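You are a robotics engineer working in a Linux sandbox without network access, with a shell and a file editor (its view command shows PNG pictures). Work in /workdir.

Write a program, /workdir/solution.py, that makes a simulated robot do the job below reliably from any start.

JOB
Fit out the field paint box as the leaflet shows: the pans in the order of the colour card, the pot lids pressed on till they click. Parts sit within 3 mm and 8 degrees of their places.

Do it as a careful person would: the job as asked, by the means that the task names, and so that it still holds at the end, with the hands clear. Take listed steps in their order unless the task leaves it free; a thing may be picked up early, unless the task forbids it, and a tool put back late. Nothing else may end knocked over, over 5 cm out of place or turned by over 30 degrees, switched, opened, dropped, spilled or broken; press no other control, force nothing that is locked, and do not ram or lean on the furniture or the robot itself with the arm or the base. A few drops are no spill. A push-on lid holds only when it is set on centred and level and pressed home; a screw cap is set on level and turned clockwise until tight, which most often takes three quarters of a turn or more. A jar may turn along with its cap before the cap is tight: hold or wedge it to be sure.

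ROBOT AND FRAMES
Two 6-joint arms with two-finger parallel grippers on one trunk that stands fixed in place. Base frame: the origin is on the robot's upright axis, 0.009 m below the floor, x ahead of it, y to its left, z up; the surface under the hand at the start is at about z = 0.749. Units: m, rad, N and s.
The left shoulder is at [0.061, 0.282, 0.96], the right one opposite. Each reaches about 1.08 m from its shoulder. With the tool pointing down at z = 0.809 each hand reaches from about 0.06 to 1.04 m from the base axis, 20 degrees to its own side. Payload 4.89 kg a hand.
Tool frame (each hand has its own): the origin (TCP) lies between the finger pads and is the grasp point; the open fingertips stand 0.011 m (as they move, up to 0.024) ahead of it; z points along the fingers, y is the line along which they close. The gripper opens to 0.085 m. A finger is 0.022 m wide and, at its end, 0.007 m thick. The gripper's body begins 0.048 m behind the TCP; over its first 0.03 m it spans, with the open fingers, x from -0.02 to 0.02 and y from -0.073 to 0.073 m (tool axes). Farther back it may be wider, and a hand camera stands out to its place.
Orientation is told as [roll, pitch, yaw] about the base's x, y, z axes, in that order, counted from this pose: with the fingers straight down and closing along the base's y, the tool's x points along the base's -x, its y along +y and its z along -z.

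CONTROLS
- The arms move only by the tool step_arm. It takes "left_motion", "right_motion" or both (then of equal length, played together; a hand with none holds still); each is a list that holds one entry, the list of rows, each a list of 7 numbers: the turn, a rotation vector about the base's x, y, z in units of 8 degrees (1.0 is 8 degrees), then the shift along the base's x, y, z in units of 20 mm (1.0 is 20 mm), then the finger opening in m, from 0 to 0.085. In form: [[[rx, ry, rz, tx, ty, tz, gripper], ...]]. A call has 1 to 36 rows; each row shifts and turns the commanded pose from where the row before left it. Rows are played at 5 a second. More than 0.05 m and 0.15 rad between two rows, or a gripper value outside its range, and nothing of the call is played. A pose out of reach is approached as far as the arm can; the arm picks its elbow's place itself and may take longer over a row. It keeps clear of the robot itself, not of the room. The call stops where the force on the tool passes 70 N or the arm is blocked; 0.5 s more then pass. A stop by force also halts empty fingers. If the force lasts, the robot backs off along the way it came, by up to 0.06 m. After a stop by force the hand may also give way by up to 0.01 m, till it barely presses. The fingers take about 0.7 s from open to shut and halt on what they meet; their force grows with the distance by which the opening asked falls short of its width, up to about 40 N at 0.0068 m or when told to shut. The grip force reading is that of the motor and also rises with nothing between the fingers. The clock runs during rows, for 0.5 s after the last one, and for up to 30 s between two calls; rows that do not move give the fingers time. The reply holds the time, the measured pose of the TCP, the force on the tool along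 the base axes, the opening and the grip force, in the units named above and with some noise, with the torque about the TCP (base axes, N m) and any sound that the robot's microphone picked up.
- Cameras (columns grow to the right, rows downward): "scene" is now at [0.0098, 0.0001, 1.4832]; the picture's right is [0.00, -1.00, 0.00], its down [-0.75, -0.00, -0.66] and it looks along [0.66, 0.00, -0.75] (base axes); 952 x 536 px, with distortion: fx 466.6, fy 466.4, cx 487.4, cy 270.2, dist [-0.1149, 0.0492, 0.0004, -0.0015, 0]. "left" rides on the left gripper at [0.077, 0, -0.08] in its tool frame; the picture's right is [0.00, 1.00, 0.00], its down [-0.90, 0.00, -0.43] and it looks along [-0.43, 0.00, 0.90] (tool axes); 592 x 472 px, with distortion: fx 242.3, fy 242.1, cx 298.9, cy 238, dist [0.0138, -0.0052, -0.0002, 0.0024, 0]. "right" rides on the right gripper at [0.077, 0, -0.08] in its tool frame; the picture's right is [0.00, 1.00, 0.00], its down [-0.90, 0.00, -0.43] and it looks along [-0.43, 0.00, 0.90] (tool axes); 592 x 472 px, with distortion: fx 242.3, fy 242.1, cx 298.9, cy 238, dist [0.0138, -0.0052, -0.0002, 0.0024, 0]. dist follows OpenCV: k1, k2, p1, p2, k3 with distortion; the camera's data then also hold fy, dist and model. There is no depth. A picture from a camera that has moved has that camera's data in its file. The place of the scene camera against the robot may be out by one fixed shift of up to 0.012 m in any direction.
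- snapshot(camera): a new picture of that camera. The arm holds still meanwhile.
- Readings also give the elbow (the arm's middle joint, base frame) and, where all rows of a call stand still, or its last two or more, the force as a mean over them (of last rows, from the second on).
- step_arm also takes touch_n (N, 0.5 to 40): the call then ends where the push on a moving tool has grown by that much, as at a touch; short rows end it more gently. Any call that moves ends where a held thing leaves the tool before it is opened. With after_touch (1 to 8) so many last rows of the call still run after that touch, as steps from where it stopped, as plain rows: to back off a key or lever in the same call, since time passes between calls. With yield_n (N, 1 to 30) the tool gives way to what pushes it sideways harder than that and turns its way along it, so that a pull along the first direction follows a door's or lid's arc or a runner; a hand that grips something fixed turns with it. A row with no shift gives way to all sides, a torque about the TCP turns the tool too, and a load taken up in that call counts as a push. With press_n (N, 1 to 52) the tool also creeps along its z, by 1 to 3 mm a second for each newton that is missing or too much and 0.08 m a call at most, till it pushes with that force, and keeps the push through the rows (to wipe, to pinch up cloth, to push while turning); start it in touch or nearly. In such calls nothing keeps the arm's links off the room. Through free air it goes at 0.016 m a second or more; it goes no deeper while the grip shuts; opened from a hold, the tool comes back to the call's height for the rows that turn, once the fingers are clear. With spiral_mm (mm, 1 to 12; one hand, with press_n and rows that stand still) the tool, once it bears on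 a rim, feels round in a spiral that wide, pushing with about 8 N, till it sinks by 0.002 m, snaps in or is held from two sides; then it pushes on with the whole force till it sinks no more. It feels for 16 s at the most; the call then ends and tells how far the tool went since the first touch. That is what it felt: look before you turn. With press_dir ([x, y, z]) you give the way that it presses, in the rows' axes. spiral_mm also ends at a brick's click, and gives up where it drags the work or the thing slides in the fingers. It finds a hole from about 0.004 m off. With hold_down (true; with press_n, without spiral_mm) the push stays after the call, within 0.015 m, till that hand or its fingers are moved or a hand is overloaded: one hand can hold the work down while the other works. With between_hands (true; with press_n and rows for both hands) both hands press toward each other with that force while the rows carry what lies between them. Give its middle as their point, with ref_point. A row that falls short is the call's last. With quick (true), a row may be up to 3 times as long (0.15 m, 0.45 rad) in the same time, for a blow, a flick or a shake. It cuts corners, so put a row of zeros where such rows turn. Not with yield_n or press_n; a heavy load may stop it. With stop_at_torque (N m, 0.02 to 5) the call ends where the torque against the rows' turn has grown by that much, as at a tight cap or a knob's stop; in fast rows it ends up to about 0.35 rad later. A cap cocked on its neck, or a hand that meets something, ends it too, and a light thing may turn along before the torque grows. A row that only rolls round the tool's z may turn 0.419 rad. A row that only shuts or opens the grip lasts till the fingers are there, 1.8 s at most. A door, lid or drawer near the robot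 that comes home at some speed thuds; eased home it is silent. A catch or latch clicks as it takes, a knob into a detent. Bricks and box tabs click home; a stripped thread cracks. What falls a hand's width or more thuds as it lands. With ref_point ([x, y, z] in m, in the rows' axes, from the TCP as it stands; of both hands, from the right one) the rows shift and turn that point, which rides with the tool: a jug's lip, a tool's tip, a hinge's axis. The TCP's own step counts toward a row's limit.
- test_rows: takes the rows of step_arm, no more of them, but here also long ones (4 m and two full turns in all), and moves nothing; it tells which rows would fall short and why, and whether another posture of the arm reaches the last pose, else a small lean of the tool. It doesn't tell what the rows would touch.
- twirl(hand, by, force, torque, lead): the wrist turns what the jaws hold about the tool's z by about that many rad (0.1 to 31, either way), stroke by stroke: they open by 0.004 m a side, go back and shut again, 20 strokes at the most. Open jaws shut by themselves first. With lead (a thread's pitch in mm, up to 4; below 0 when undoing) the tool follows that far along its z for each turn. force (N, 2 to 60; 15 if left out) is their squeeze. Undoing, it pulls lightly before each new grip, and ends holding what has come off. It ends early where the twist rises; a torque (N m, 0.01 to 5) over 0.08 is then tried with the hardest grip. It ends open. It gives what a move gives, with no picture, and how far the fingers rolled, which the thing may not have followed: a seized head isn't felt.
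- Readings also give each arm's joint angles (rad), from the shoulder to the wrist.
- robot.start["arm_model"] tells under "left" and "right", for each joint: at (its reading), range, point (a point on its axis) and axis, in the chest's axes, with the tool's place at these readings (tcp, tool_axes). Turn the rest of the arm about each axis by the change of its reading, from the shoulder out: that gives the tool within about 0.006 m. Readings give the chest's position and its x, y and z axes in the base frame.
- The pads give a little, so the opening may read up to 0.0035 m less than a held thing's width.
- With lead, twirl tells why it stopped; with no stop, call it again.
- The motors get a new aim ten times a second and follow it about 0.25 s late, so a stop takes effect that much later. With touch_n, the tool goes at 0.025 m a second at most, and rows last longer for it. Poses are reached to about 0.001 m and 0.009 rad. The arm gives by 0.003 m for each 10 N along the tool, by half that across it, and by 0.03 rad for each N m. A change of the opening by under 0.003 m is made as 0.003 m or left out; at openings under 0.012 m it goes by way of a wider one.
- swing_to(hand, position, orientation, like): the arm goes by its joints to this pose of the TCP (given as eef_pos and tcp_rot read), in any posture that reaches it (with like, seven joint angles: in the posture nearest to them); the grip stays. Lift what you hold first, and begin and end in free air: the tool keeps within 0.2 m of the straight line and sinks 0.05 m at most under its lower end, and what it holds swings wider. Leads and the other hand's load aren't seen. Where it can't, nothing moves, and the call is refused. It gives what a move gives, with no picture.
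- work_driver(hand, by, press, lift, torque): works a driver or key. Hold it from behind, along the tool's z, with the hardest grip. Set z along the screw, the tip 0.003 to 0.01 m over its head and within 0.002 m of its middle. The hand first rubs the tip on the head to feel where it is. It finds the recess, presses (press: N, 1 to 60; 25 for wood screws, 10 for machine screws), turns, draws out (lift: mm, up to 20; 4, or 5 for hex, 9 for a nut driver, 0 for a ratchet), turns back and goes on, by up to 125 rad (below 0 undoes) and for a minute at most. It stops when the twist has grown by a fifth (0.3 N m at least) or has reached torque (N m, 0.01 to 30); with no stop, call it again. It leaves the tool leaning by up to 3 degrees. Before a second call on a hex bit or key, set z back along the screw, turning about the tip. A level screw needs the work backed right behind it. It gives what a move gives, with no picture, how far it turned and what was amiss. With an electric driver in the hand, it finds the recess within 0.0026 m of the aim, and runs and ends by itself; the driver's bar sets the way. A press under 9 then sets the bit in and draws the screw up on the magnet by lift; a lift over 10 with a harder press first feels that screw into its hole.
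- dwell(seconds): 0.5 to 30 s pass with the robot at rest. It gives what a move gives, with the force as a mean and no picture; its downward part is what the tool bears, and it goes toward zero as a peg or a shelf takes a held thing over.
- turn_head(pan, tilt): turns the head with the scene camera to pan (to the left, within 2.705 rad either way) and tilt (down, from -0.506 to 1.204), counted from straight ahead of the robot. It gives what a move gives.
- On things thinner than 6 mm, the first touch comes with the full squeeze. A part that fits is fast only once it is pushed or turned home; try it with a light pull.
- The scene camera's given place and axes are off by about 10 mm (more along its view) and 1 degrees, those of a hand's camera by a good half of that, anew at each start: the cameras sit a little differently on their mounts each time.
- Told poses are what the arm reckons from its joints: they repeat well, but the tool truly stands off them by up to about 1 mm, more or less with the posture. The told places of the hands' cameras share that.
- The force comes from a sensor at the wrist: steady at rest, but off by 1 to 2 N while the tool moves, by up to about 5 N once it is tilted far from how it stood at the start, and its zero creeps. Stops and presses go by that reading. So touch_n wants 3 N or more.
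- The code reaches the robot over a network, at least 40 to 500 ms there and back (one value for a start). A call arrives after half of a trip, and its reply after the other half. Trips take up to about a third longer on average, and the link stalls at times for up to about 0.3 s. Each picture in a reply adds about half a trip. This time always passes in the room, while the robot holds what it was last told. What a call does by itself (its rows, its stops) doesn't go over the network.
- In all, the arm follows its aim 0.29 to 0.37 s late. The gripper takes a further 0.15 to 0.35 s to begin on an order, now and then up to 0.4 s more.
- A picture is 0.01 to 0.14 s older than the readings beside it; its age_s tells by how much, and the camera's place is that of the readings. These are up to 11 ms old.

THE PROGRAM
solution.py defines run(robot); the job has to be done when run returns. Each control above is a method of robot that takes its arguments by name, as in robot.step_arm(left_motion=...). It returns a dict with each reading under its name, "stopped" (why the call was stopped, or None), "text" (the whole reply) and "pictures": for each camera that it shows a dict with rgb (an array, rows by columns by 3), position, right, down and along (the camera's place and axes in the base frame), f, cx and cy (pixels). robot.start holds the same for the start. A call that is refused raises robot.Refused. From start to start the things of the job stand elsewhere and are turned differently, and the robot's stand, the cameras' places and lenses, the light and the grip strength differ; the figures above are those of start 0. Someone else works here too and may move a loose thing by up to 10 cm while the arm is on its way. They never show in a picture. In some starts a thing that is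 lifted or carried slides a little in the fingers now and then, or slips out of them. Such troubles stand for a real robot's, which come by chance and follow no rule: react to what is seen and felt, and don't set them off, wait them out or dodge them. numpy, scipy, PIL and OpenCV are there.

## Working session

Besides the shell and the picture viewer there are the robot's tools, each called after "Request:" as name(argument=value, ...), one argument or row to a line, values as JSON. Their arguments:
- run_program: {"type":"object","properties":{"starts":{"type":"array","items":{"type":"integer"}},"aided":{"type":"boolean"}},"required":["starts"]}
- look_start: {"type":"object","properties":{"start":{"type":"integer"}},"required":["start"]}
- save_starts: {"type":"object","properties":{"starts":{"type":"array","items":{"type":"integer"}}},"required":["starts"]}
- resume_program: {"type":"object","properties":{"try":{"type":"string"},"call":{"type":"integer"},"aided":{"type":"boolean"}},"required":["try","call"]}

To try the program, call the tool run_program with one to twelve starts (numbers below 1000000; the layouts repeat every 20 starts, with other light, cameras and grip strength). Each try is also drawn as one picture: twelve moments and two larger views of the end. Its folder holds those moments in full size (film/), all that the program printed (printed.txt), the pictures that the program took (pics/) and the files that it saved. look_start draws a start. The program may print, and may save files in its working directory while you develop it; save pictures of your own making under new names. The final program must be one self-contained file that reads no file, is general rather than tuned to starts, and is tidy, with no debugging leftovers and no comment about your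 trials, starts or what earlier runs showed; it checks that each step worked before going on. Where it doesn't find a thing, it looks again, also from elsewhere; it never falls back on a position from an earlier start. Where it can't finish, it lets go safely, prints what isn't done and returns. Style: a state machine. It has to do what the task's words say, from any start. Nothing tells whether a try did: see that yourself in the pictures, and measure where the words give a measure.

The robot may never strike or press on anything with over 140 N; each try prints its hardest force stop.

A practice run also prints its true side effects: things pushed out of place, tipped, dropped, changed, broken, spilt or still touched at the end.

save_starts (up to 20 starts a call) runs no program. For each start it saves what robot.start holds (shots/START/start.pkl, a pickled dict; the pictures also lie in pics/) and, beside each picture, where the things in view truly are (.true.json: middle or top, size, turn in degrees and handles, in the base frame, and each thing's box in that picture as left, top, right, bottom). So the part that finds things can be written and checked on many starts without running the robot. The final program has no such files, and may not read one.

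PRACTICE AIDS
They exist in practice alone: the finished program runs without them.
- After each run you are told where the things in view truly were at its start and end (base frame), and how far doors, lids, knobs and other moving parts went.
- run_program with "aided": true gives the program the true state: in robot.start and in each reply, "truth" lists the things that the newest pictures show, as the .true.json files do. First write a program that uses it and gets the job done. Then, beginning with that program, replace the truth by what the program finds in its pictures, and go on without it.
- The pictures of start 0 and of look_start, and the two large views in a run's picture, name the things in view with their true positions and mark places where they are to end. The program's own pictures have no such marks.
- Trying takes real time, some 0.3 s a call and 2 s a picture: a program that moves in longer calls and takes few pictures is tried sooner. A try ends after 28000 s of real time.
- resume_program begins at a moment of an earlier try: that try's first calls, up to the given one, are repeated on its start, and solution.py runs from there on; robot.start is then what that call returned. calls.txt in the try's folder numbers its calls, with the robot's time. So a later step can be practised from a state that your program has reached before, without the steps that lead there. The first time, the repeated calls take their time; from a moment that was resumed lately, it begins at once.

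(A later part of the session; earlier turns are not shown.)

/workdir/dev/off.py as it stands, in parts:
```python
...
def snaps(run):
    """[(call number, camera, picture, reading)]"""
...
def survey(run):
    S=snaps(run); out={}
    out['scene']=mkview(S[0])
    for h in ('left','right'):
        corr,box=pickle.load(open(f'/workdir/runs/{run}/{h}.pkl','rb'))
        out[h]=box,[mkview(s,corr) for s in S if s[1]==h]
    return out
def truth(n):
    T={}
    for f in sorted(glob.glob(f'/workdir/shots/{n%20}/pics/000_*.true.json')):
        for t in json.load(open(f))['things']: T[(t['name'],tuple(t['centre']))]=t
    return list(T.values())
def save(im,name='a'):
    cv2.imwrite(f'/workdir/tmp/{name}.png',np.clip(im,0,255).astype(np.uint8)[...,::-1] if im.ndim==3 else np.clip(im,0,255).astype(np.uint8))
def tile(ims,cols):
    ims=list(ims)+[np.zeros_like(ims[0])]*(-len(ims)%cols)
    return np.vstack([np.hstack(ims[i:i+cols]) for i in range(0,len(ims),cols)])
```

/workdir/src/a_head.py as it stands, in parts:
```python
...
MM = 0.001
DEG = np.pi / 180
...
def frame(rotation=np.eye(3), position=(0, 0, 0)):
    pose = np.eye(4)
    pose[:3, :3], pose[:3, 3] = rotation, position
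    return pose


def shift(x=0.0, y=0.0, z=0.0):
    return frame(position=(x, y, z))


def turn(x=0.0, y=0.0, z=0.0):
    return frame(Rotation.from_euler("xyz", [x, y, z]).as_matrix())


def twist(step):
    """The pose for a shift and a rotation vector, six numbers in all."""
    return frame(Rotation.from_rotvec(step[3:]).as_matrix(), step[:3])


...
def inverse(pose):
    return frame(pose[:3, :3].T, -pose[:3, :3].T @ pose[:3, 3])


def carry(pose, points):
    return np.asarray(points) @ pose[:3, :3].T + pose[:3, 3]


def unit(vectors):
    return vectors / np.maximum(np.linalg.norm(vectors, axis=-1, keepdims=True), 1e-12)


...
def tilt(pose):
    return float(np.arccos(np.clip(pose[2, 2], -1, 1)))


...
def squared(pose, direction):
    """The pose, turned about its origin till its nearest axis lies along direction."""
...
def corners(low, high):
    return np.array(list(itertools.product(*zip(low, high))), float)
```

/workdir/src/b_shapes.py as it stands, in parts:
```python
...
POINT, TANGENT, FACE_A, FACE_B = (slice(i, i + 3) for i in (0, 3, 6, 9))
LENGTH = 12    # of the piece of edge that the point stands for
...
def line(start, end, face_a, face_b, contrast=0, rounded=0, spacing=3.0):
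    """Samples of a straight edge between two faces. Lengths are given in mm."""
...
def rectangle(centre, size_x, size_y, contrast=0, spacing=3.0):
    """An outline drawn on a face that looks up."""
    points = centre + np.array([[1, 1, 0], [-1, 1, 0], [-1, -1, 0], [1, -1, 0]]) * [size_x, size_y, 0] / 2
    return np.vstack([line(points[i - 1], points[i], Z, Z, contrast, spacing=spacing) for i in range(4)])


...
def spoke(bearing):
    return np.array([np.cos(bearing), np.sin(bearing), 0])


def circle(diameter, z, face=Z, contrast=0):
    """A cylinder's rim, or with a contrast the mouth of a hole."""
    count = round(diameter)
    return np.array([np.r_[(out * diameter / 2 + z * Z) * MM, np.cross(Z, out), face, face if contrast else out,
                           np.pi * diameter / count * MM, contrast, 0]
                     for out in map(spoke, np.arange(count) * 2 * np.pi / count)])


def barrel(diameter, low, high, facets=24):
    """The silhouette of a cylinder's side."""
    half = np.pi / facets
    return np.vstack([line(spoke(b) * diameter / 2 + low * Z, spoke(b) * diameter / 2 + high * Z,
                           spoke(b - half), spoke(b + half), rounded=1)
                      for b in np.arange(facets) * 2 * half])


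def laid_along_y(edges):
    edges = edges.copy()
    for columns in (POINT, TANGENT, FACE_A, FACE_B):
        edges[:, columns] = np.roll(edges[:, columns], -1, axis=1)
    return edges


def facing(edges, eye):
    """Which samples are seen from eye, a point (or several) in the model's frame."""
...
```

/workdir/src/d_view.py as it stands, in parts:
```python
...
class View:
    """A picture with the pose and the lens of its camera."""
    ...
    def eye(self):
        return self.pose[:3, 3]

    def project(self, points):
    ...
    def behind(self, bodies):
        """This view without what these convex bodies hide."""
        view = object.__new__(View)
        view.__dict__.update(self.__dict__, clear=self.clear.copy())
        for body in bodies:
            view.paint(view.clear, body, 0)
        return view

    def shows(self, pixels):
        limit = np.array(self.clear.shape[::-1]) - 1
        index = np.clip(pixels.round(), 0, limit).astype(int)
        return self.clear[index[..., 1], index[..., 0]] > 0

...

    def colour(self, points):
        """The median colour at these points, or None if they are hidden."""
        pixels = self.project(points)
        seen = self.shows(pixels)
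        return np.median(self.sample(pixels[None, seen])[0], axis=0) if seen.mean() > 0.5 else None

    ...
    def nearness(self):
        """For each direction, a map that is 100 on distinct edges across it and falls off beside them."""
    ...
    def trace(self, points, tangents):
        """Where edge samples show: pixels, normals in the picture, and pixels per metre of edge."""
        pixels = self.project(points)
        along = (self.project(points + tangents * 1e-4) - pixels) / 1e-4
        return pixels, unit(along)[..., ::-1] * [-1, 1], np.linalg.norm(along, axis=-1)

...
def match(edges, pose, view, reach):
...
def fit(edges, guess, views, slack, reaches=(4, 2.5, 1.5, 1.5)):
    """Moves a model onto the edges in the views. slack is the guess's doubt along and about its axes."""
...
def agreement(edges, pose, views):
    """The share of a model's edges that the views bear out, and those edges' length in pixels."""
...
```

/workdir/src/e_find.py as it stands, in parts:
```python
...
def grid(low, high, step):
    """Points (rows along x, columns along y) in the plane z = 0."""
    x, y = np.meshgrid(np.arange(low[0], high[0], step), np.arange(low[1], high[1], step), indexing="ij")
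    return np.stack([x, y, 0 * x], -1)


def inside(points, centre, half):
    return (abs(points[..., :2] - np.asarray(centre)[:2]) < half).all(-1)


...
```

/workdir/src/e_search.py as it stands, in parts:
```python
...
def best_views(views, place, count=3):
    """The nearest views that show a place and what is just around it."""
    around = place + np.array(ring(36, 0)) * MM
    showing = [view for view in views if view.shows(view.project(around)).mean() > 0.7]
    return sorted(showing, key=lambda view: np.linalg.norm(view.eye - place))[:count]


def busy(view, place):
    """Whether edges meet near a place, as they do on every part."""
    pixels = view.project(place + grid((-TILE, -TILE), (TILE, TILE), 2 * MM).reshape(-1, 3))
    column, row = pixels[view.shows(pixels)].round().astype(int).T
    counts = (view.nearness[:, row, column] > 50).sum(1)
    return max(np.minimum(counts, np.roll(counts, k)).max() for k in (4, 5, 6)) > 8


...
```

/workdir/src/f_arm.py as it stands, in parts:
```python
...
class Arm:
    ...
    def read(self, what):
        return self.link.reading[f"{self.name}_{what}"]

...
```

View /workdir/tmp/a.png

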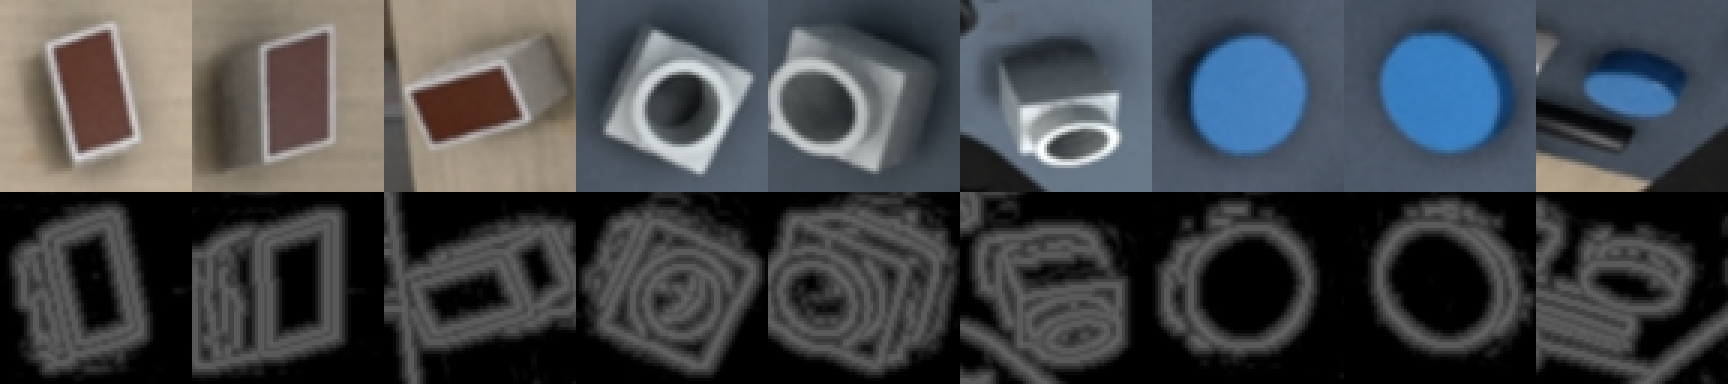

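```bash
cd /workdir && rm src/e_search.py && cat > src/e_room.py <<'EOF'
# ---------------------------------------------------------------- what stands where

@dataclass(eq=False)
class Part:
    kind: Kind
    pose: np.ndarray
    share: float = 1.0        # of its edges that the pictures bore out
    tint: np.ndarray = None   # its colour, where white is 1

    @property
    def place(self):
        return self.pose[:3, 3]

    @property
    def body(self):
        return carry(self.pose, self.kind.corners)

    @property
    def block(self):
        return self.pose, self.kind.size / 2

    @property
    def upright(self):
        return self.kind is BRUSH or tilt(self.pose) < 50 * DEG


def gaps(points, blocks):
    """How far each point is from the nearest block (pose, half size); negative inside one."""
    nearest = np.full(points.shape[:-1], np.inf)
    for pose, half in blocks:
        nearest = np.minimum(nearest, (abs((points - pose[:3, 3]) @ pose[:3, :3]) - half).max(-1))
    return nearest


def slab(pose, low, high):
    """The block between two corners, given in mm in the pose's frame."""
    return pose @ shift(*np.add(low, high) / 2 * MM), np.subtract(high, low) / 2 * MM


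class Bench:
    """The box on its mat, with the parts around it and in it."""

    def __init__(self, box):
        self.box, self.mat = box, box @ MAT_ON_BOX
        self.mat_tint = np.ones(3)
        self.loose = []
        self.seated = {}  # seat: the pose of its part in the box's frame

    def fitted(self, seat):
        return Part(seat.kind, self.box @ self.seated[seat])

    def parts(self, but=None):
        return ([part for part in self.loose if part is not but]
                + [self.fitted(seat) for seat in self.seated if seat is not but])

    def fixtures(self):
        return [slab(self.mat, *ends) for ends in (TABLE, MAT)] + [slab(self.box, *ends) for ends in BOX_SLABS]

    def heights(self, points):
        """The height of the table, the mat, the box or what is seated in it, under each point."""
        top = np.zeros(len(points))
        for pose, half in self.fixtures() + [self.fitted(seat).block for seat in self.seated]:
            over = inside(carry(inverse(pose), points), (0, 0), half[:2])
            top[over] = np.maximum(top[over], pose[2, 3] + half[2])
        return top

    def tint(self, views, points):
        """The colour at these points, with each view's exposure and cast taken out by way of the mat."""
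        bare = carry(self.mat, grid(MAT[0], MAT[1], 15).reshape(-1, 3) * MM)
        bare = bare[gaps(bare, [slab(self.box, *BOX)]) > 15 * MM]
        colours = [(view.colour(points, len(points) / 2), view.colour(bare, 20)) for view in views]
        tints = [colour / mat * self.mat_tint for colour, mat in colours if colour is not None and mat is not None]
        return np.median(tints, axis=0) if tints else None


# ---------------------------------------------------------------- finding the parts

TILE = 30 * MM
SURE = 0.74  # a part is there if the pictures bear out this share of its edges


def best_views(views, place, count=3):
    """The nearest views that show a place and what is just around it."""
    around = place + ring(36, 0) * MM
    showing = [view for view in views if view.shows(view.project(around)).mean() > 0.7]
    return sorted(showing, key=lambda view: np.linalg.norm(view.eye - place))[:count]


def busy(view, place):
    """Whether edges meet near a place, as they do on every part."""
    pixels = view.project(place + grid((-TILE, -TILE), (TILE, TILE), 2 * MM).reshape(-1, 3))
    column, row = pixels[view.shows(pixels)].round().astype(int).T
    counts = (view.nearness[:, row, column] > 50).sum(1)
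    return max(np.minimum(counts, np.roll(counts, k)).max() for k in (4, 5, 6)) > 8


def footings(bench, place, thorough):
    """The heights that a part on this tile may stand on, each with the ways it may lean there."""
    around = grid((-24, -24), (25, 25), 4).reshape(-1, 3) * MM
    heights = bench.heights(place + around)
    levels, counts = np.unique(heights.round(3), return_counts=True)
    yield from ((level, [np.eye(4)]) for level in levels[counts > 20])
    if len(levels) > 1:
        axis = unit(np.cross(heights @ around, Z))
        bearings = np.arange(8) * 45 * DEG if thorough else [0]
        leans = [twist(np.r_[0, 0, 0, carry(turn(z=bearing), axis) * slope * DEG])
                 for bearing in bearings for slope in (18, 35)]
        yield from ((level, leans) for level in levels[:-1 if thorough else 1])


def search_tile(kind, rest, ground, leans, views):
    """The pose that suits the views best for a part at this rest on the tile around ground, with its score."""
    edges = kind.top_edges(rest)
    edges = edges[np.linspace(0, len(edges) - 1, min(len(edges), 50)).astype(int)]
    yaws = np.arange(0, kind.period if rest[2, 2] ** 2 > 0.5 else np.pi, min(10 * DEG, 9 * MM / kind.size.max()))
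    poses = np.array([lean @ spun for spun in [turn(z=yaw) @ rest for yaw in yaws] for lean in leans])
    poses[:, :3, 3] = ground + np.outer([kind.depth(pose) for pose in poses], Z)
    axes = poses[:, :3, :3].transpose(0, 2, 1)
    shifts = grid((-16, -16), (17, 17), 2).reshape(-1, 3) * MM
    scores = np.zeros((len(poses), len(shifts)))
    for view in views:
        rows, columns = view.clear.shape
        pixels, normals, _ = view.trace(edges[:, POINT] @ axes + poses[:, None, :3, 3], edges[:, TANGENT] @ axes)
        layer = (np.arctan2(normals[..., 1], normals[..., 0]) / np.pi * View.DIRECTIONS).round().astype(int)
        index = pixels.round().astype(int) @ [1, columns] + layer % View.DIRECTIONS * rows * columns
        top = ground + kind.size[2] * Z
        slide = (view.project(top + shifts) - view.project(top)).round().astype(int) @ [1, columns]
        near = view.nearness.take(index[..., None] + slide, mode="clip")
        near[~view.shows(pixels)] = 50
        scores += near.sum(1, dtype=np.uint16) / (100 * len(views) * len(edges))
    i, j = np.unravel_index(scores.argmax(), scores.shape)
    return scores[i, j], shift(*shifts[j]) @ poses[i]


def refit(kind, guess, views, slack=(4 * MM,) * 3 + (10 * DEG,) * 3, reaches=(4, 2.5, 1.5, 1.5)):
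    edges = kind.upper_edges(guess)
    pose = fit(edges, guess, views, slack, reaches)
    return Part(kind, pose, agreement(edges, pose, views)[0])


def unlikeness(tint, other):
    """How far apart two colours are. Brightness counts for less, since shadows change it."""
    ratio = np.log(np.add(tint, 0.15) / np.add(other, 0.15))
    return float(np.linalg.norm(ratio - 0.65 * ratio.mean()))


def find_parts(bench, views, places, thorough=False):
    """The parts on the tiles at these places that the bench does not know of yet."""
    views = [view.behind([part.body for part in bench.parts()]) for view in views]
    guesses = []
    for place in places + 10 * MM * Z:
        near = best_views(views, place)
        if near and all(busy(view, place) for view in near[:2]):
            grounds = [(np.r_[place[:2], height], leans) for height, leans in footings(bench, place, thorough)]
            for kind in KINDS:
                found = [search_tile(kind, rest, ground, leans, near) + (kind,)
                         for rest in (kind.rests if thorough or kind is PAN else kind.rests[:1])
                         for ground, leans in grounds if len(leans) == 1 or kind not in (RAIL, BRUSH)]
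                guesses += sorted(found, key=lambda guess: -guess[0])[:4]
    candidates = []
    for score, pose, kind in guesses:
        near = best_views(views, pose[:3, 3], 4)
        if score > 0.52 and near and (part := refit(kind, pose, near)).share > SURE:
            part.tint = bench.tint(near, carry(part.pose, kind.skin)) if part.upright or kind is not PAN else None
            if kind is PAN or part.tint is not None and unlikeness(part.tint, kind.tint) < 9:
                candidates.append(part)
    candidates.sort(key=lambda part: (0.65 - part.share) * part.kind.top_edges(part.pose)[:, LENGTH].sum())
    parts = []
    for part in candidates:
        core = carry(part.pose, part.kind.edges[:, POINT] * 0.6)
        if gaps(core, [other.block for other in parts + bench.parts()] + bench.fixtures()).min() > 0:
            parts.append(part)
    return parts


EOF
cat > src/c_parts.py <<'EOF'
# ---------------------------------------------------------------- the box and its parts (sizes in mm)
# The box's frame lies in the middle of the tray's floor, with x toward the open lid.

PATCHES = np.array([(167.3 + 27.32 * row, 1.0 + 37.22 * (2.5 - column), -1.6)
                    for row in (1, -1) for column in range(6)])
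CARD_EDGES = np.vstack([rectangle(patch, 35.3, 32.7, contrast=1, spacing=8) for patch in PATCHES])
FLOOR_EDGES = np.vstack([line(-inward * half - along * reach, -inward * half + along * reach, inward, inward, spacing=8)
                         for axis, half, along, reach in ((X, 77.3, Y, 120), (Y, 128.3, X, 70))
                         for inward in (axis, -axis)])
BOX_EDGES = np.vstack([CARD_EDGES, FLOOR_EDGES])
BOX = (-84, -135, -6.3), (253, 135, 10)
BOX_SLABS = [((-84, -135, -9), (253, 135, 0)), ((-84, 128, -9), (253, 135, 10)), ((-84, -135, -9), (253, -128, 10)),
             ((-84, -135, -9), (-77, 135, 10)), ((77, -135, -9), (92, 135, 10)), ((246, -135, -9), (253, 135, 10))]

MAT_ON_BOX = shift(80 * MM, 0, -6.3 * MM)
MAT = (-180, -410, -9), (180, 410, 0)
TABLE = (-262, -700, -50), (600, 700, -9)


class Kind:
    """What one kind of part is like. Its frame lies in its middle, and the fingers close along its x."""

    def __init__(self, name, size, edges, skin, tint, period=180, rests=((0, 0),)):
        self.name, self.size, self.edges = name, np.array(size) * MM, np.vstack(edges)
        self.skin, self.tint = np.array(skin) * MM, tint
        self.period = period * DEG
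        self.rests = [turn(x * DEG, y * DEG) for x, y in rests]
        self.corners = corners(-self.size / 2, self.size / 2)

    def depth(self, pose):
        """How far the part reaches below its middle."""
        return -float((self.edges[:, POINT] @ pose[2, :3]).min())

    def upper_edges(self, pose):
        """The edges that stand clear of the shadow on the ground."""
        rest = squared(pose, Z)
        return self.edges if self is BRUSH else self.edges[self.edges[:, POINT] @ rest[2, :3] > 0]

    def top_edges(self, pose):
        edges = self.upper_edges(pose)
        return edges[facing(edges, squared(pose, Z)[2, :3] + 0.01)]


def ring(diameter, z):
    return np.array([spoke(bearing) * diameter / 2 + z * Z for bearing in np.arange(12) * np.pi / 6])


ANY_FACE = ((0, 0), (180, 0), (90, 0), (-90, 0), (0, 90), (0, -90))
POCKETS = [np.array([0, 26 * (2.5 - i), 4]) for i in range(6)]
RAIL = Kind("rail", (37, 160, 8),
            [block((37, 160, 8), spacing=5)] + [rectangle(pocket, 31.1, 20.1, 1, 5) for pocket in POCKETS],
            [(0, y, 4) for y in range(-52, 53, 26)], (0.33, 0.33, 0.35))
PAN = Kind("pan", (30, 19, 14), [block((30, 19, 14), (1.2, 3.5)), rectangle((0, 0, 7), 27.3, 16.2, 1)],
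           ring(9, 7), None, rests=ANY_FACE)
POT = Kind("pot", (32, 32, 28),
           [block((32, 32, 21), (1.2, 3), (0, 0, -3.5)), circle(27, 14), circle(20.5, 14, contrast=1)],
           ring(23.7, 14), (0.8, 0.8, 0.8), period=90, rests=ANY_FACE[:4])
LID = Kind("lid", (33, 33, 11), [circle(33, 5.5), circle(33, -5.5, -Z), circle(27, -5.5, -Z, 1), barrel(33, -5, 5)],
           ring(20, 5.5), (0.25, 0.55, 0.9), period=1, rests=ANY_FACE[:4])
BRUSH = Kind("brush", (11, 122, 11),
             [laid_along_y(edges) for end in (1, -1) for edges in
              (barrel(10.8, end * 10, end * 58, 12), circle(9, end * 61, end * Z), circle(11, end * 8, end * Z))],
             [(0, y, 0) for y in (-2, -1, 0, 1, 2)], (0.7, 0.55, 0.15))
ERASER = Kind("eraser", (38, 20, 14), [block((38, 19.8, 14), (1.2, 3))], ring(10, 3), (0.6, 0.8, 0.7),
              rests=ANY_FACE[:4])
KINDS = (RAIL, BRUSH, POT, LID, ERASER, PAN)


EOF
python3 - <<'EOF'
p='/workdir/src/d_view.py'; s=open(p).read()
s=s.replace('''    def colour(self, points):
        """The median colour at these points, or None if they are hidden."""''','''    def colour(self, points, least):
        """The median colour at these points, or None if too few of them show."""''').replace('if seen.mean() > 0.5 else None','if seen.sum() >= least else None')
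open(p,'w').write(s)
EOF
cat > dev/t6.py <<'EOF'
from off import *
cv2.setNumThreads(1)
def work(n):
  S=survey(f'009_start{n}'); T=truth(n); t0=time.time()
  box,V=S['left']; B=Bench(box)
  white=carry(box,np.array([(x,y,-1.6) for x in (100,105) for y in range(-80,81,20)])*MM)
  B.mat_tint=1/B.tint(V[:4],white)
  card=[B.tint(V[:4],carry(box,(p+ring(16,0))*MM)) for p in PATCHES]
  for h,side in (('left',1),('right',-1)):
    B.box,V=S[h]; B.mat=B.box@MAT_ON_BOX
    P=carry(B.mat,grid((-.245,-.015),(.2,.47),TILE).reshape(-1,3)*[1,side,1])
    P=P[gaps(P+.01*Z,[slab(B.box,*BOX)])>0]
    B.loose+=find_parts(B,V,P)
  out=[]
  for q in B.loose:
    t=min(T,key=lambda t:np.linalg.norm(t['centre']-q.place)); d=np.linalg.norm(t['centre']-q.place)
    out.append((q.kind.name,q.pose,q.share,q.tint,t if d<.01 else None,d,carry(inverse(box),q.place)*1000))
  return n,out,card,B.mat_tint,time.time()-t0
if __name__=='__main__':
  from multiprocessing import Pool
  R=Pool(2).map(work,[int(a) for a in sys.argv[1:]] or (3,4,5,7,8,9,11,12,13,17,18,19),1)
  pickle.dump(R,open('/workdir/tmp/det.pkl','wb'))
  for n,out,card,mt,dt in R:
    print(n,round(dt),[sum(o[0]==k.name for o in out) for k in KINDS],mt,'missed',[(t['name'],t['tilt']) for t in truth(n) if not any(o[4] and o[4]['centre']==t['centre'] for o in out)])
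    for k,P,s,tint,t,d,b in out:
        if s<.87 or (t is None and k in 'rail pan pot') or (t and (d>.002 or abs(t['tilt']-tilt(P)/DEG)>6)): print('    ',k,round(s,2),b.round(),round(tilt(P)/DEG),tint,t and (t['name'],t['tilt'],round(d*1000,1)))
EOF
cd dev; export OMP_NUM_THREADS=1 OPENBLAS_NUM_THREADS=1; time python3 t6.py
```

```text
3 19 [2, 1, 2, 2, 1, 12] [0.47 0.54 0.62] missed []
     pan 0.94 [ 33. 215.   1.] 179 None ('teal watercolour pan', 0, np.float64(0.2))
     pan 0.97 [  59. -416.   -1.] 149 None ('brown watercolour pan', 30, np.float64(1.2))
4 18 [2, 1, 2, 2, 1, 12] [0.53 0.56 0.57] missed []
     pan 0.98 [-144.   -0.   -8.] 178 None ('brown watercolour pan', 0, np.float64(0.7))
     pan 0.99 [-152. -377.   -7.] 177 None ('yellow watercolour pan', 0, np.float64(1.7))
5 18 [2, 1, 2, 2, 1, 12] [0.51 0.58 0.64] missed []
     pan 0.91 [-112.  257.   -4.] 156 None ('black watercolour pan', 19, np.float64(1.2))
     pan 0.96 [-150. -111.   -9.] 175 None ('purple watercolour pan', 0, np.float64(1.1))
     pan 0.96 [ -73. -406.   -0.] 177 None ('red watercolour pan', 0, np.float64(2.2))
     pan 0.95 [ -14. -244.    2.] 172 None ('brown watercolour pan', 0, np.float64(2.0))
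7 18 [1, 0, 1, 1, 1, 11] [0.43 0.48 0.49] missed [('pan rail', 0), ('pink watercolour pan', 90), ('water pot', 0)]
     pan 0.96 [-42. 382.   2.] 170 None ('purple watercolour pan', 0, np.float64(1.4))
     pan 0.95 [-147.   96.   -8.] 175 None ('brown watercolour pan', 0, np.float64(1.9))
     pan 0.91 [-125.   50.   -8.] 175 None ('teal watercolour pan', 0, np.float64(1.7))
     pan 0.91 [-110.  304.   -2.] 160 None ('black watercolour pan', 24, np.float64(1.3))
     pan 0.8 [ 24. 373.   1.] 172 None ('beige watercolour pan', 0, np.float64(1.3))
     eraser 0.83 [ 79. 249.   2.] 1 [0.71 0.88 0.7 ] None
8 19 [2, 1, 2, 2, 1, 12] [0.54 0.57 0.58] missed []
     pan 0.98 [-146.  -22.   -8.] 178 None ('black watercolour pan', 0, np.float64(0.9))
     pan 0.98 [  35. -235.    1.] 1 [0.41 0.48 0.95] ('blue watercolour pan', 0, np.float64(2.1))
9 19 [2, 1, 2, 2, 1, 12] [0.54 0.57 0.58] missed []
     pan 1.0 [-147.  290.   -7.] 176 None ('purple watercolour pan', 0, np.float64(1.4))
     pan 0.82 [-119.  258.   -5.] 156 None ('black watercolour pan', 90, np.float64(3.1))
     pan 0.98 [  74. -323.    1.] 176 None ('green watercolour pan', 0, np.float64(2.0))
     pan 0.98 [-112. -206.   -4.] 157 None ('blue watercolour pan', 22, np.float64(1.0))
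     pan 0.94 [-139.  -69.   -8.] 178 None ('brown watercolour pan', 0, np.float64(0.4))
11 20 [2, 1, 2, 2, 1, 12] [0.48 0.51 0.53] missed []
     pan 0.93 [-138.  126.   -8.] 177 None ('pink watercolour pan', 0, np.float64(0.8))
     pan 0.94 [  32. -407.   -0.] 174 None ('yellow watercolour pan', 0, np.float64(1.6))
12 18 [2, 1, 2, 2, 1, 13] [0.53 0.55 0.56] missed []
     rail 0.76 [156. 259.  -2.] 1 [0.52 0.49 0.48] ('pan rail', 0, np.float64(0.3))
     pan 0.95 [-114.  360.   -5.] 160 None ('beige watercolour pan', 21, np.float64(1.0))
     pan 0.93 [-35. 380.   2.] 178 None ('pink watercolour pan', 0, np.float64(1.5))
     pot 0.81 [242. 257.   8.] 1 [1.3  1.26 1.16] ('water pot', 0, np.float64(0.3))
     pan 0.92 [ 53. 212.   1.] 178 None ('orange watercolour pan', 0, np.float64(2.0))
     pan 0.9 [-53. 243.   0.] 174 None ('black watercolour pan', 0, np.float64(0.9))
     pan 0.87 [ -4. 222.   1.] 177 None ('teal watercolour pan', 0, np.float64(1.4))
     lid 0.86 [ 83. 262.  -2.] 3 [0.43 0.77 1.  ] None
     eraser 0.82 [ 88. 391.   1.] 1 [0.88 1.02 0.83] None
     pan 0.86 [  8. 436.  -5.] 90 None ('purple watercolour pan', 90, np.float64(1.0))
     pan 1.0 [-107. -264.   -1.] 147 None ('green watercolour pan', 31, np.float64(0.8))
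     pan 0.97 [ -30. -414.   -1.] 148 None ('blue watercolour pan', 32, np.float64(0.5))
     pan 0.79 [-146. -178.   -8.] 94 None None
13 18 [2, 1, 2, 2, 1, 12] [0.44 0.51 0.59] missed []
     pan 0.95 [-159.   -6.   -8.] 175 None ('teal watercolour pan', 0, np.float64(1.5))
     pan 0.97 [-135. -316.   -6.] 175 None ('blue watercolour pan', 0, np.float64(2.0))
17 17 [2, 1, 2, 2, 1, 12] [0.43 0.49 0.56] missed []
     pan 0.98 [-144.  252.   -9.] 176 None ('teal watercolour pan', 0, np.float64(0.8))
     pan 0.95 [-129.  136.   -8.] 177 None ('purple watercolour pan', 0, np.float64(0.8))
     pan 0.95 [-29. 393.   1.] 175 None ('black watercolour pan', 0, np.float64(2.0))
     pan 0.95 [-73. 199.   1.] 176 None ('orange watercolour pan', 0, np.float64(1.1))
     pot 0.87 [ 235. -281.    8.] 1 [1.14 1.17 1.19] ('water pot', 0, np.float64(1.0))
     pan 0.95 [-145. -112.   -7.] 2 [0.77 0.22 0.24] ('red watercolour pan', 0, np.float64(2.1))
     pan 0.95 [-144. -269.   -9.] 172 None ('brown watercolour pan', 0, np.float64(2.3))
     pan 0.94 [-116. -318.   -4.] 161 None ('yellow watercolour pan', 21, np.float64(1.6))
18 18 [2, 1, 2, 2, 1, 12] [0.49 0.51 0.53] missed []
     pot 0.85 [253. 271.   8.] 1 [1.31 1.27 1.17] ('water pot', 0, np.float64(0.9))
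     pan 0.96 [-141.  373.   -8.] 177 None ('purple watercolour pan', 0, np.float64(0.7))
     pan 0.94 [-113.  273.   -4.] 158 None ('black watercolour pan', 19, np.float64(1.3))
     pan 0.99 [-115. -176.   -4.] 141 None ('brown watercolour pan', 36, np.float64(0.7))
     pot 0.85 [ 216. -172.    8.] 1 [1.1  1.05 0.99] ('water pot', 0, np.float64(0.1))
     pan 0.76 [ -77. -445.   -5.] 166 None ('yellow watercolour pan', 180, np.float64(2.8))
19 22 [2, 0, 2, 2, 1, 12] [0.45 0.53 0.61] missed []
     pan 0.99 [-97. 170.   1.] 177 None ('orange watercolour pan', 0, np.float64(1.3))
     pan 0.99 [-116.  371.   -3.] 160 None ('teal watercolour pan', 18, np.float64(0.7))
     pan 0.94 [-161.   15.  -10.] 178 None ('black watercolour pan', 0, np.float64(2.8))
     pan 0.99 [-110. -259.   -3.] 153 None ('green watercolour pan', 26, np.float64(0.6))
     pan 0.98 [  81. -351.    2.] 177 None ('grey watercolour pan', 0, np.float64(1.1))
     pan 0.98 [-153. -162.   -7.] 178 None ('brown watercolour pan', 0, np.float64(0.7))
     pan 0.98 [-139.  -98.   -8.] 180 None ('blue watercolour pan', 0, np.float64(0.4))
real	1m55.855s
user	3m44.460s
sys	0m1.363s
```

```bash
cd /workdir/dev && cat > t2.py <<'EOF'
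from off import *
ims=[]
for n,h,i in [(7,'right',-5),(7,'right',-3),(7,'right',-1),(12,'left',-5),(19,'right',-2),(19,'right',-1)]:
    v=survey(f'009_start{n}')[h][1][i]
    ims.append(v.rgb[::-1,::-1])
save(tile(ims,3))
EOF
python3 t2.py; cat ../runs/009_start7/printed.txt
```

```text
left 0.3 [0.6008 0.0328 0.7449]
right 0.18 [0.5993 0.0327 0.7453]
real 50 cpu 1
```

View /workdir/tmp/a.png

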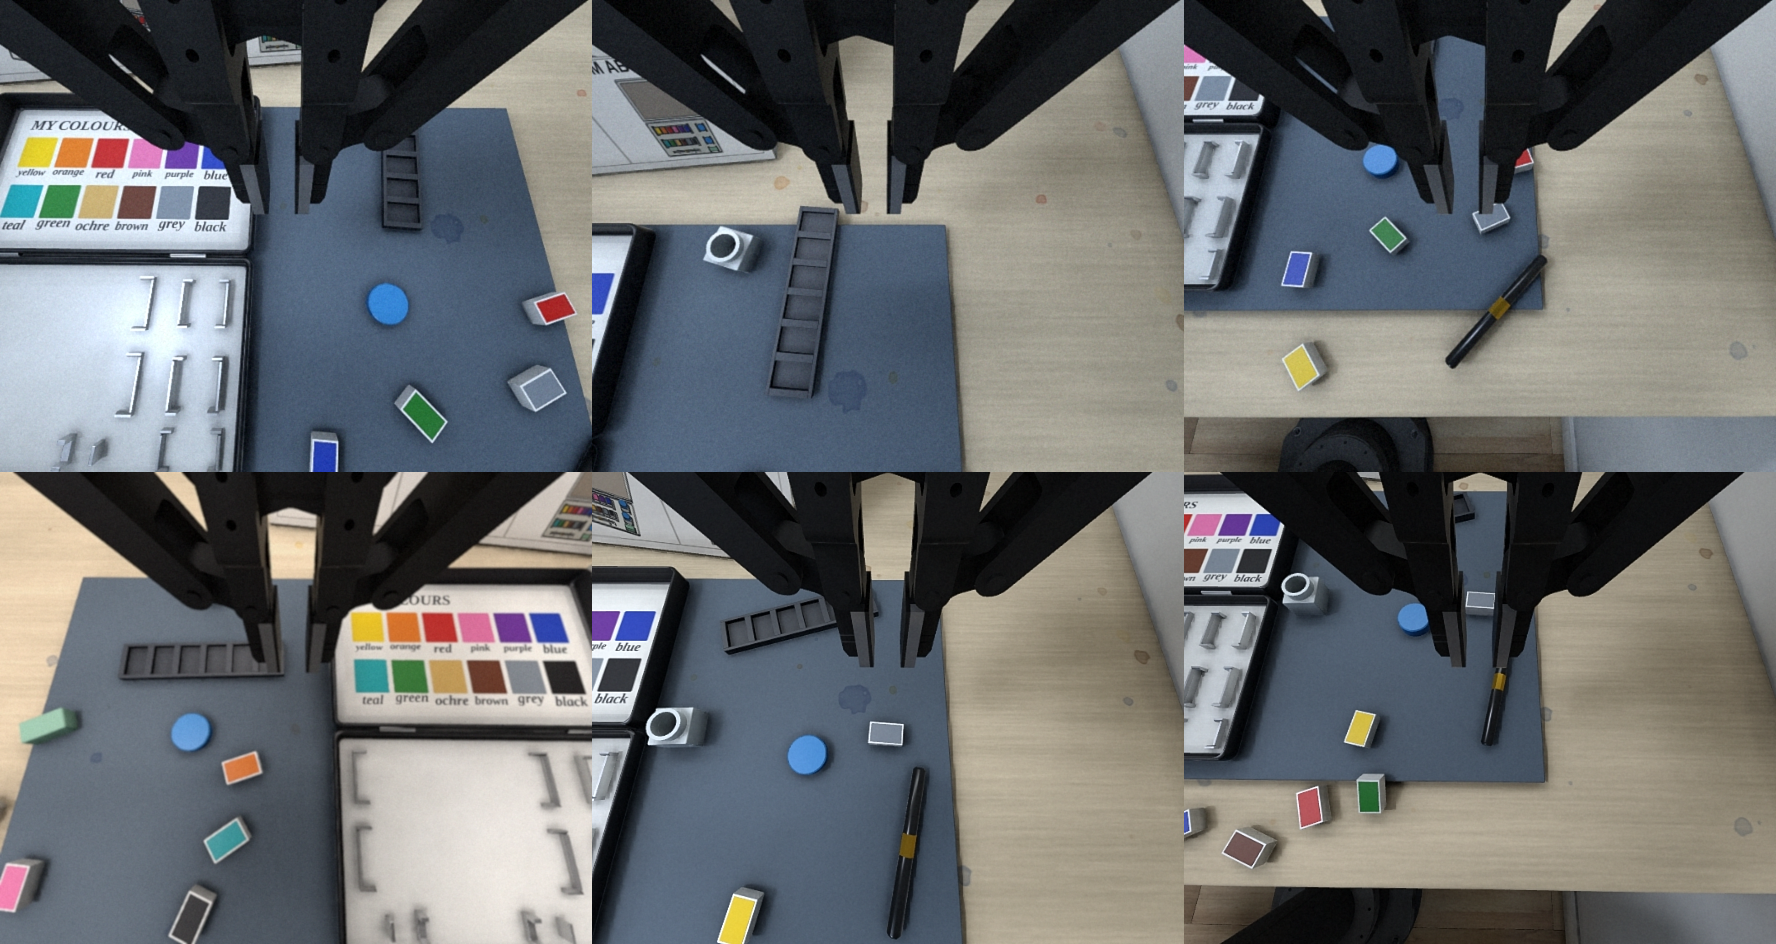

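```bash
cd /workdir/dev && cat > t7.py <<'EOF'
from off import *
ims=[]
for n,h,kind,c in ((7,'left',POT,(163,238,-6.3)),(7,'left',RAIL,(145,375,-6.3)),(7,'left',LID,(252,295,-6.3)),(19,'right',BRUSH,(-8,-372,-6.3)),(12,'left',RAIL,(156,259,-6.3))):
    box,V=survey(f'009_start{n}')[h]; g=carry(box,np.array(c)*MM)
    vs=best_views(V,g+.01*Z,4)
    s,P=search_tile(kind,np.eye(4),g,[np.eye(4)],vs[:3]); q=refit(kind,P,vs)
    print(kind.name,round(s,2),round(q.share,2),[V.index(v) for v in vs])
    for v in vs:
        r=refit(kind,q.pose,[v],[.003,.003,.0001,.001,.001,.1]); print('   ',round(agreement(kind.upper_edges(P),q.pose,[v])[0],2),round(r.share,2),(r.place-q.place)*1000)
    for v in (vs*4)[:4]:
        u=v.project(q.place).round(); k=3;w=60
        im=cv2.resize(cv2.getRectSubPix(v.rgb.astype(np.uint8),(2*w+1,2*w+1),tuple(u)),None,fx=k,fy=k,interpolation=cv2.INTER_CUBIC)
        m=match(kind.upper_edges(P),q.pose,v,1.5)
        for p,d in zip(m.pixels,m.distinct*np.clip(1.8-abs(m.offsets),0,1)): cv2.circle(im,tuple(((p-u+w+.5)*k).astype(int).tolist()),1,(255-255*d,255*d,0),-1)
        ims.append(im)
save(np.hstack([np.vstack(ims[i:i+4]) for i in range(0,20,4)]))
print([ (s[1],s[2]['age_s']) for s in snaps('009_start7')])
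EOF
time python3 t7.py
```

```text
pot 0.76 0.72 [7, 8, 9, 0]
    0.79 0.92 [-0.82 -0.35  0.01]
    0.71 0.93 [ 0.97 -0.34 -0.02]
    0.79 0.91 [ 0.71  0.86 -0.02]
    0.49 0.88 [-3.09 -0.38  0.06]
rail 0.74 0.73 [8, 7, 6]
    0.55 0.97 [ 1.71  0.29 -0.  ]
    0.81 0.81 [-0.04 -0.36  0.04]
    0.83 0.83 [-0.09  0.36 -0.03]
lid 0.73 0.74 [8, 7, 0]
    0.58 1.0 [ 1.83 -0.14  0.04]
    1.0 1.0 [-0.11  0.04  0.  ]
    0.57 0.97 [-2.46  0.14 -0.06]
brush 0.69 0.67 [9, 10, 6, 5]
    0.72 0.75 [0.22 0.28 0.01]
    0.72 0.84 [ 0.31 -2.14  0.  ]
    0.6 0.96 [0.22 1.59 0.01]
    0.65 0.89 [1.2  0.89 0.01]
rail 0.67 0.76 [7, 8, 9, 6]
    0.82 0.85 [-0.28 -0.36 -0.01]
    0.7 0.85 [ 0.95 -0.22 -0.02]
    0.68 0.79 [ 1.03  0.23 -0.01]
    0.83 0.86 [-0.08  0.57  0.01]
[('scene', 0.097), ('left', 0.127), ('left', 0.123), ('left', 0.107), ('left', 0.127), ('left', 0.113), ('left', 0.097), ('left', 0.12), ('left', 0.123), ('left', 0.119), ('left', 0.125), ('left', 0.119), ('right', 0.118), ('right', 0.11), ('right', 0.12), ('right', 0.117), ('right', 0.113), ('right', 0.1), ('right', 0.11), ('right', 0.097), ('right', 0.101), ('right', 0.094), ('right', 0.115)]
real	0m2.275s
user	0m2.335s
sys	0m0.107s
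```

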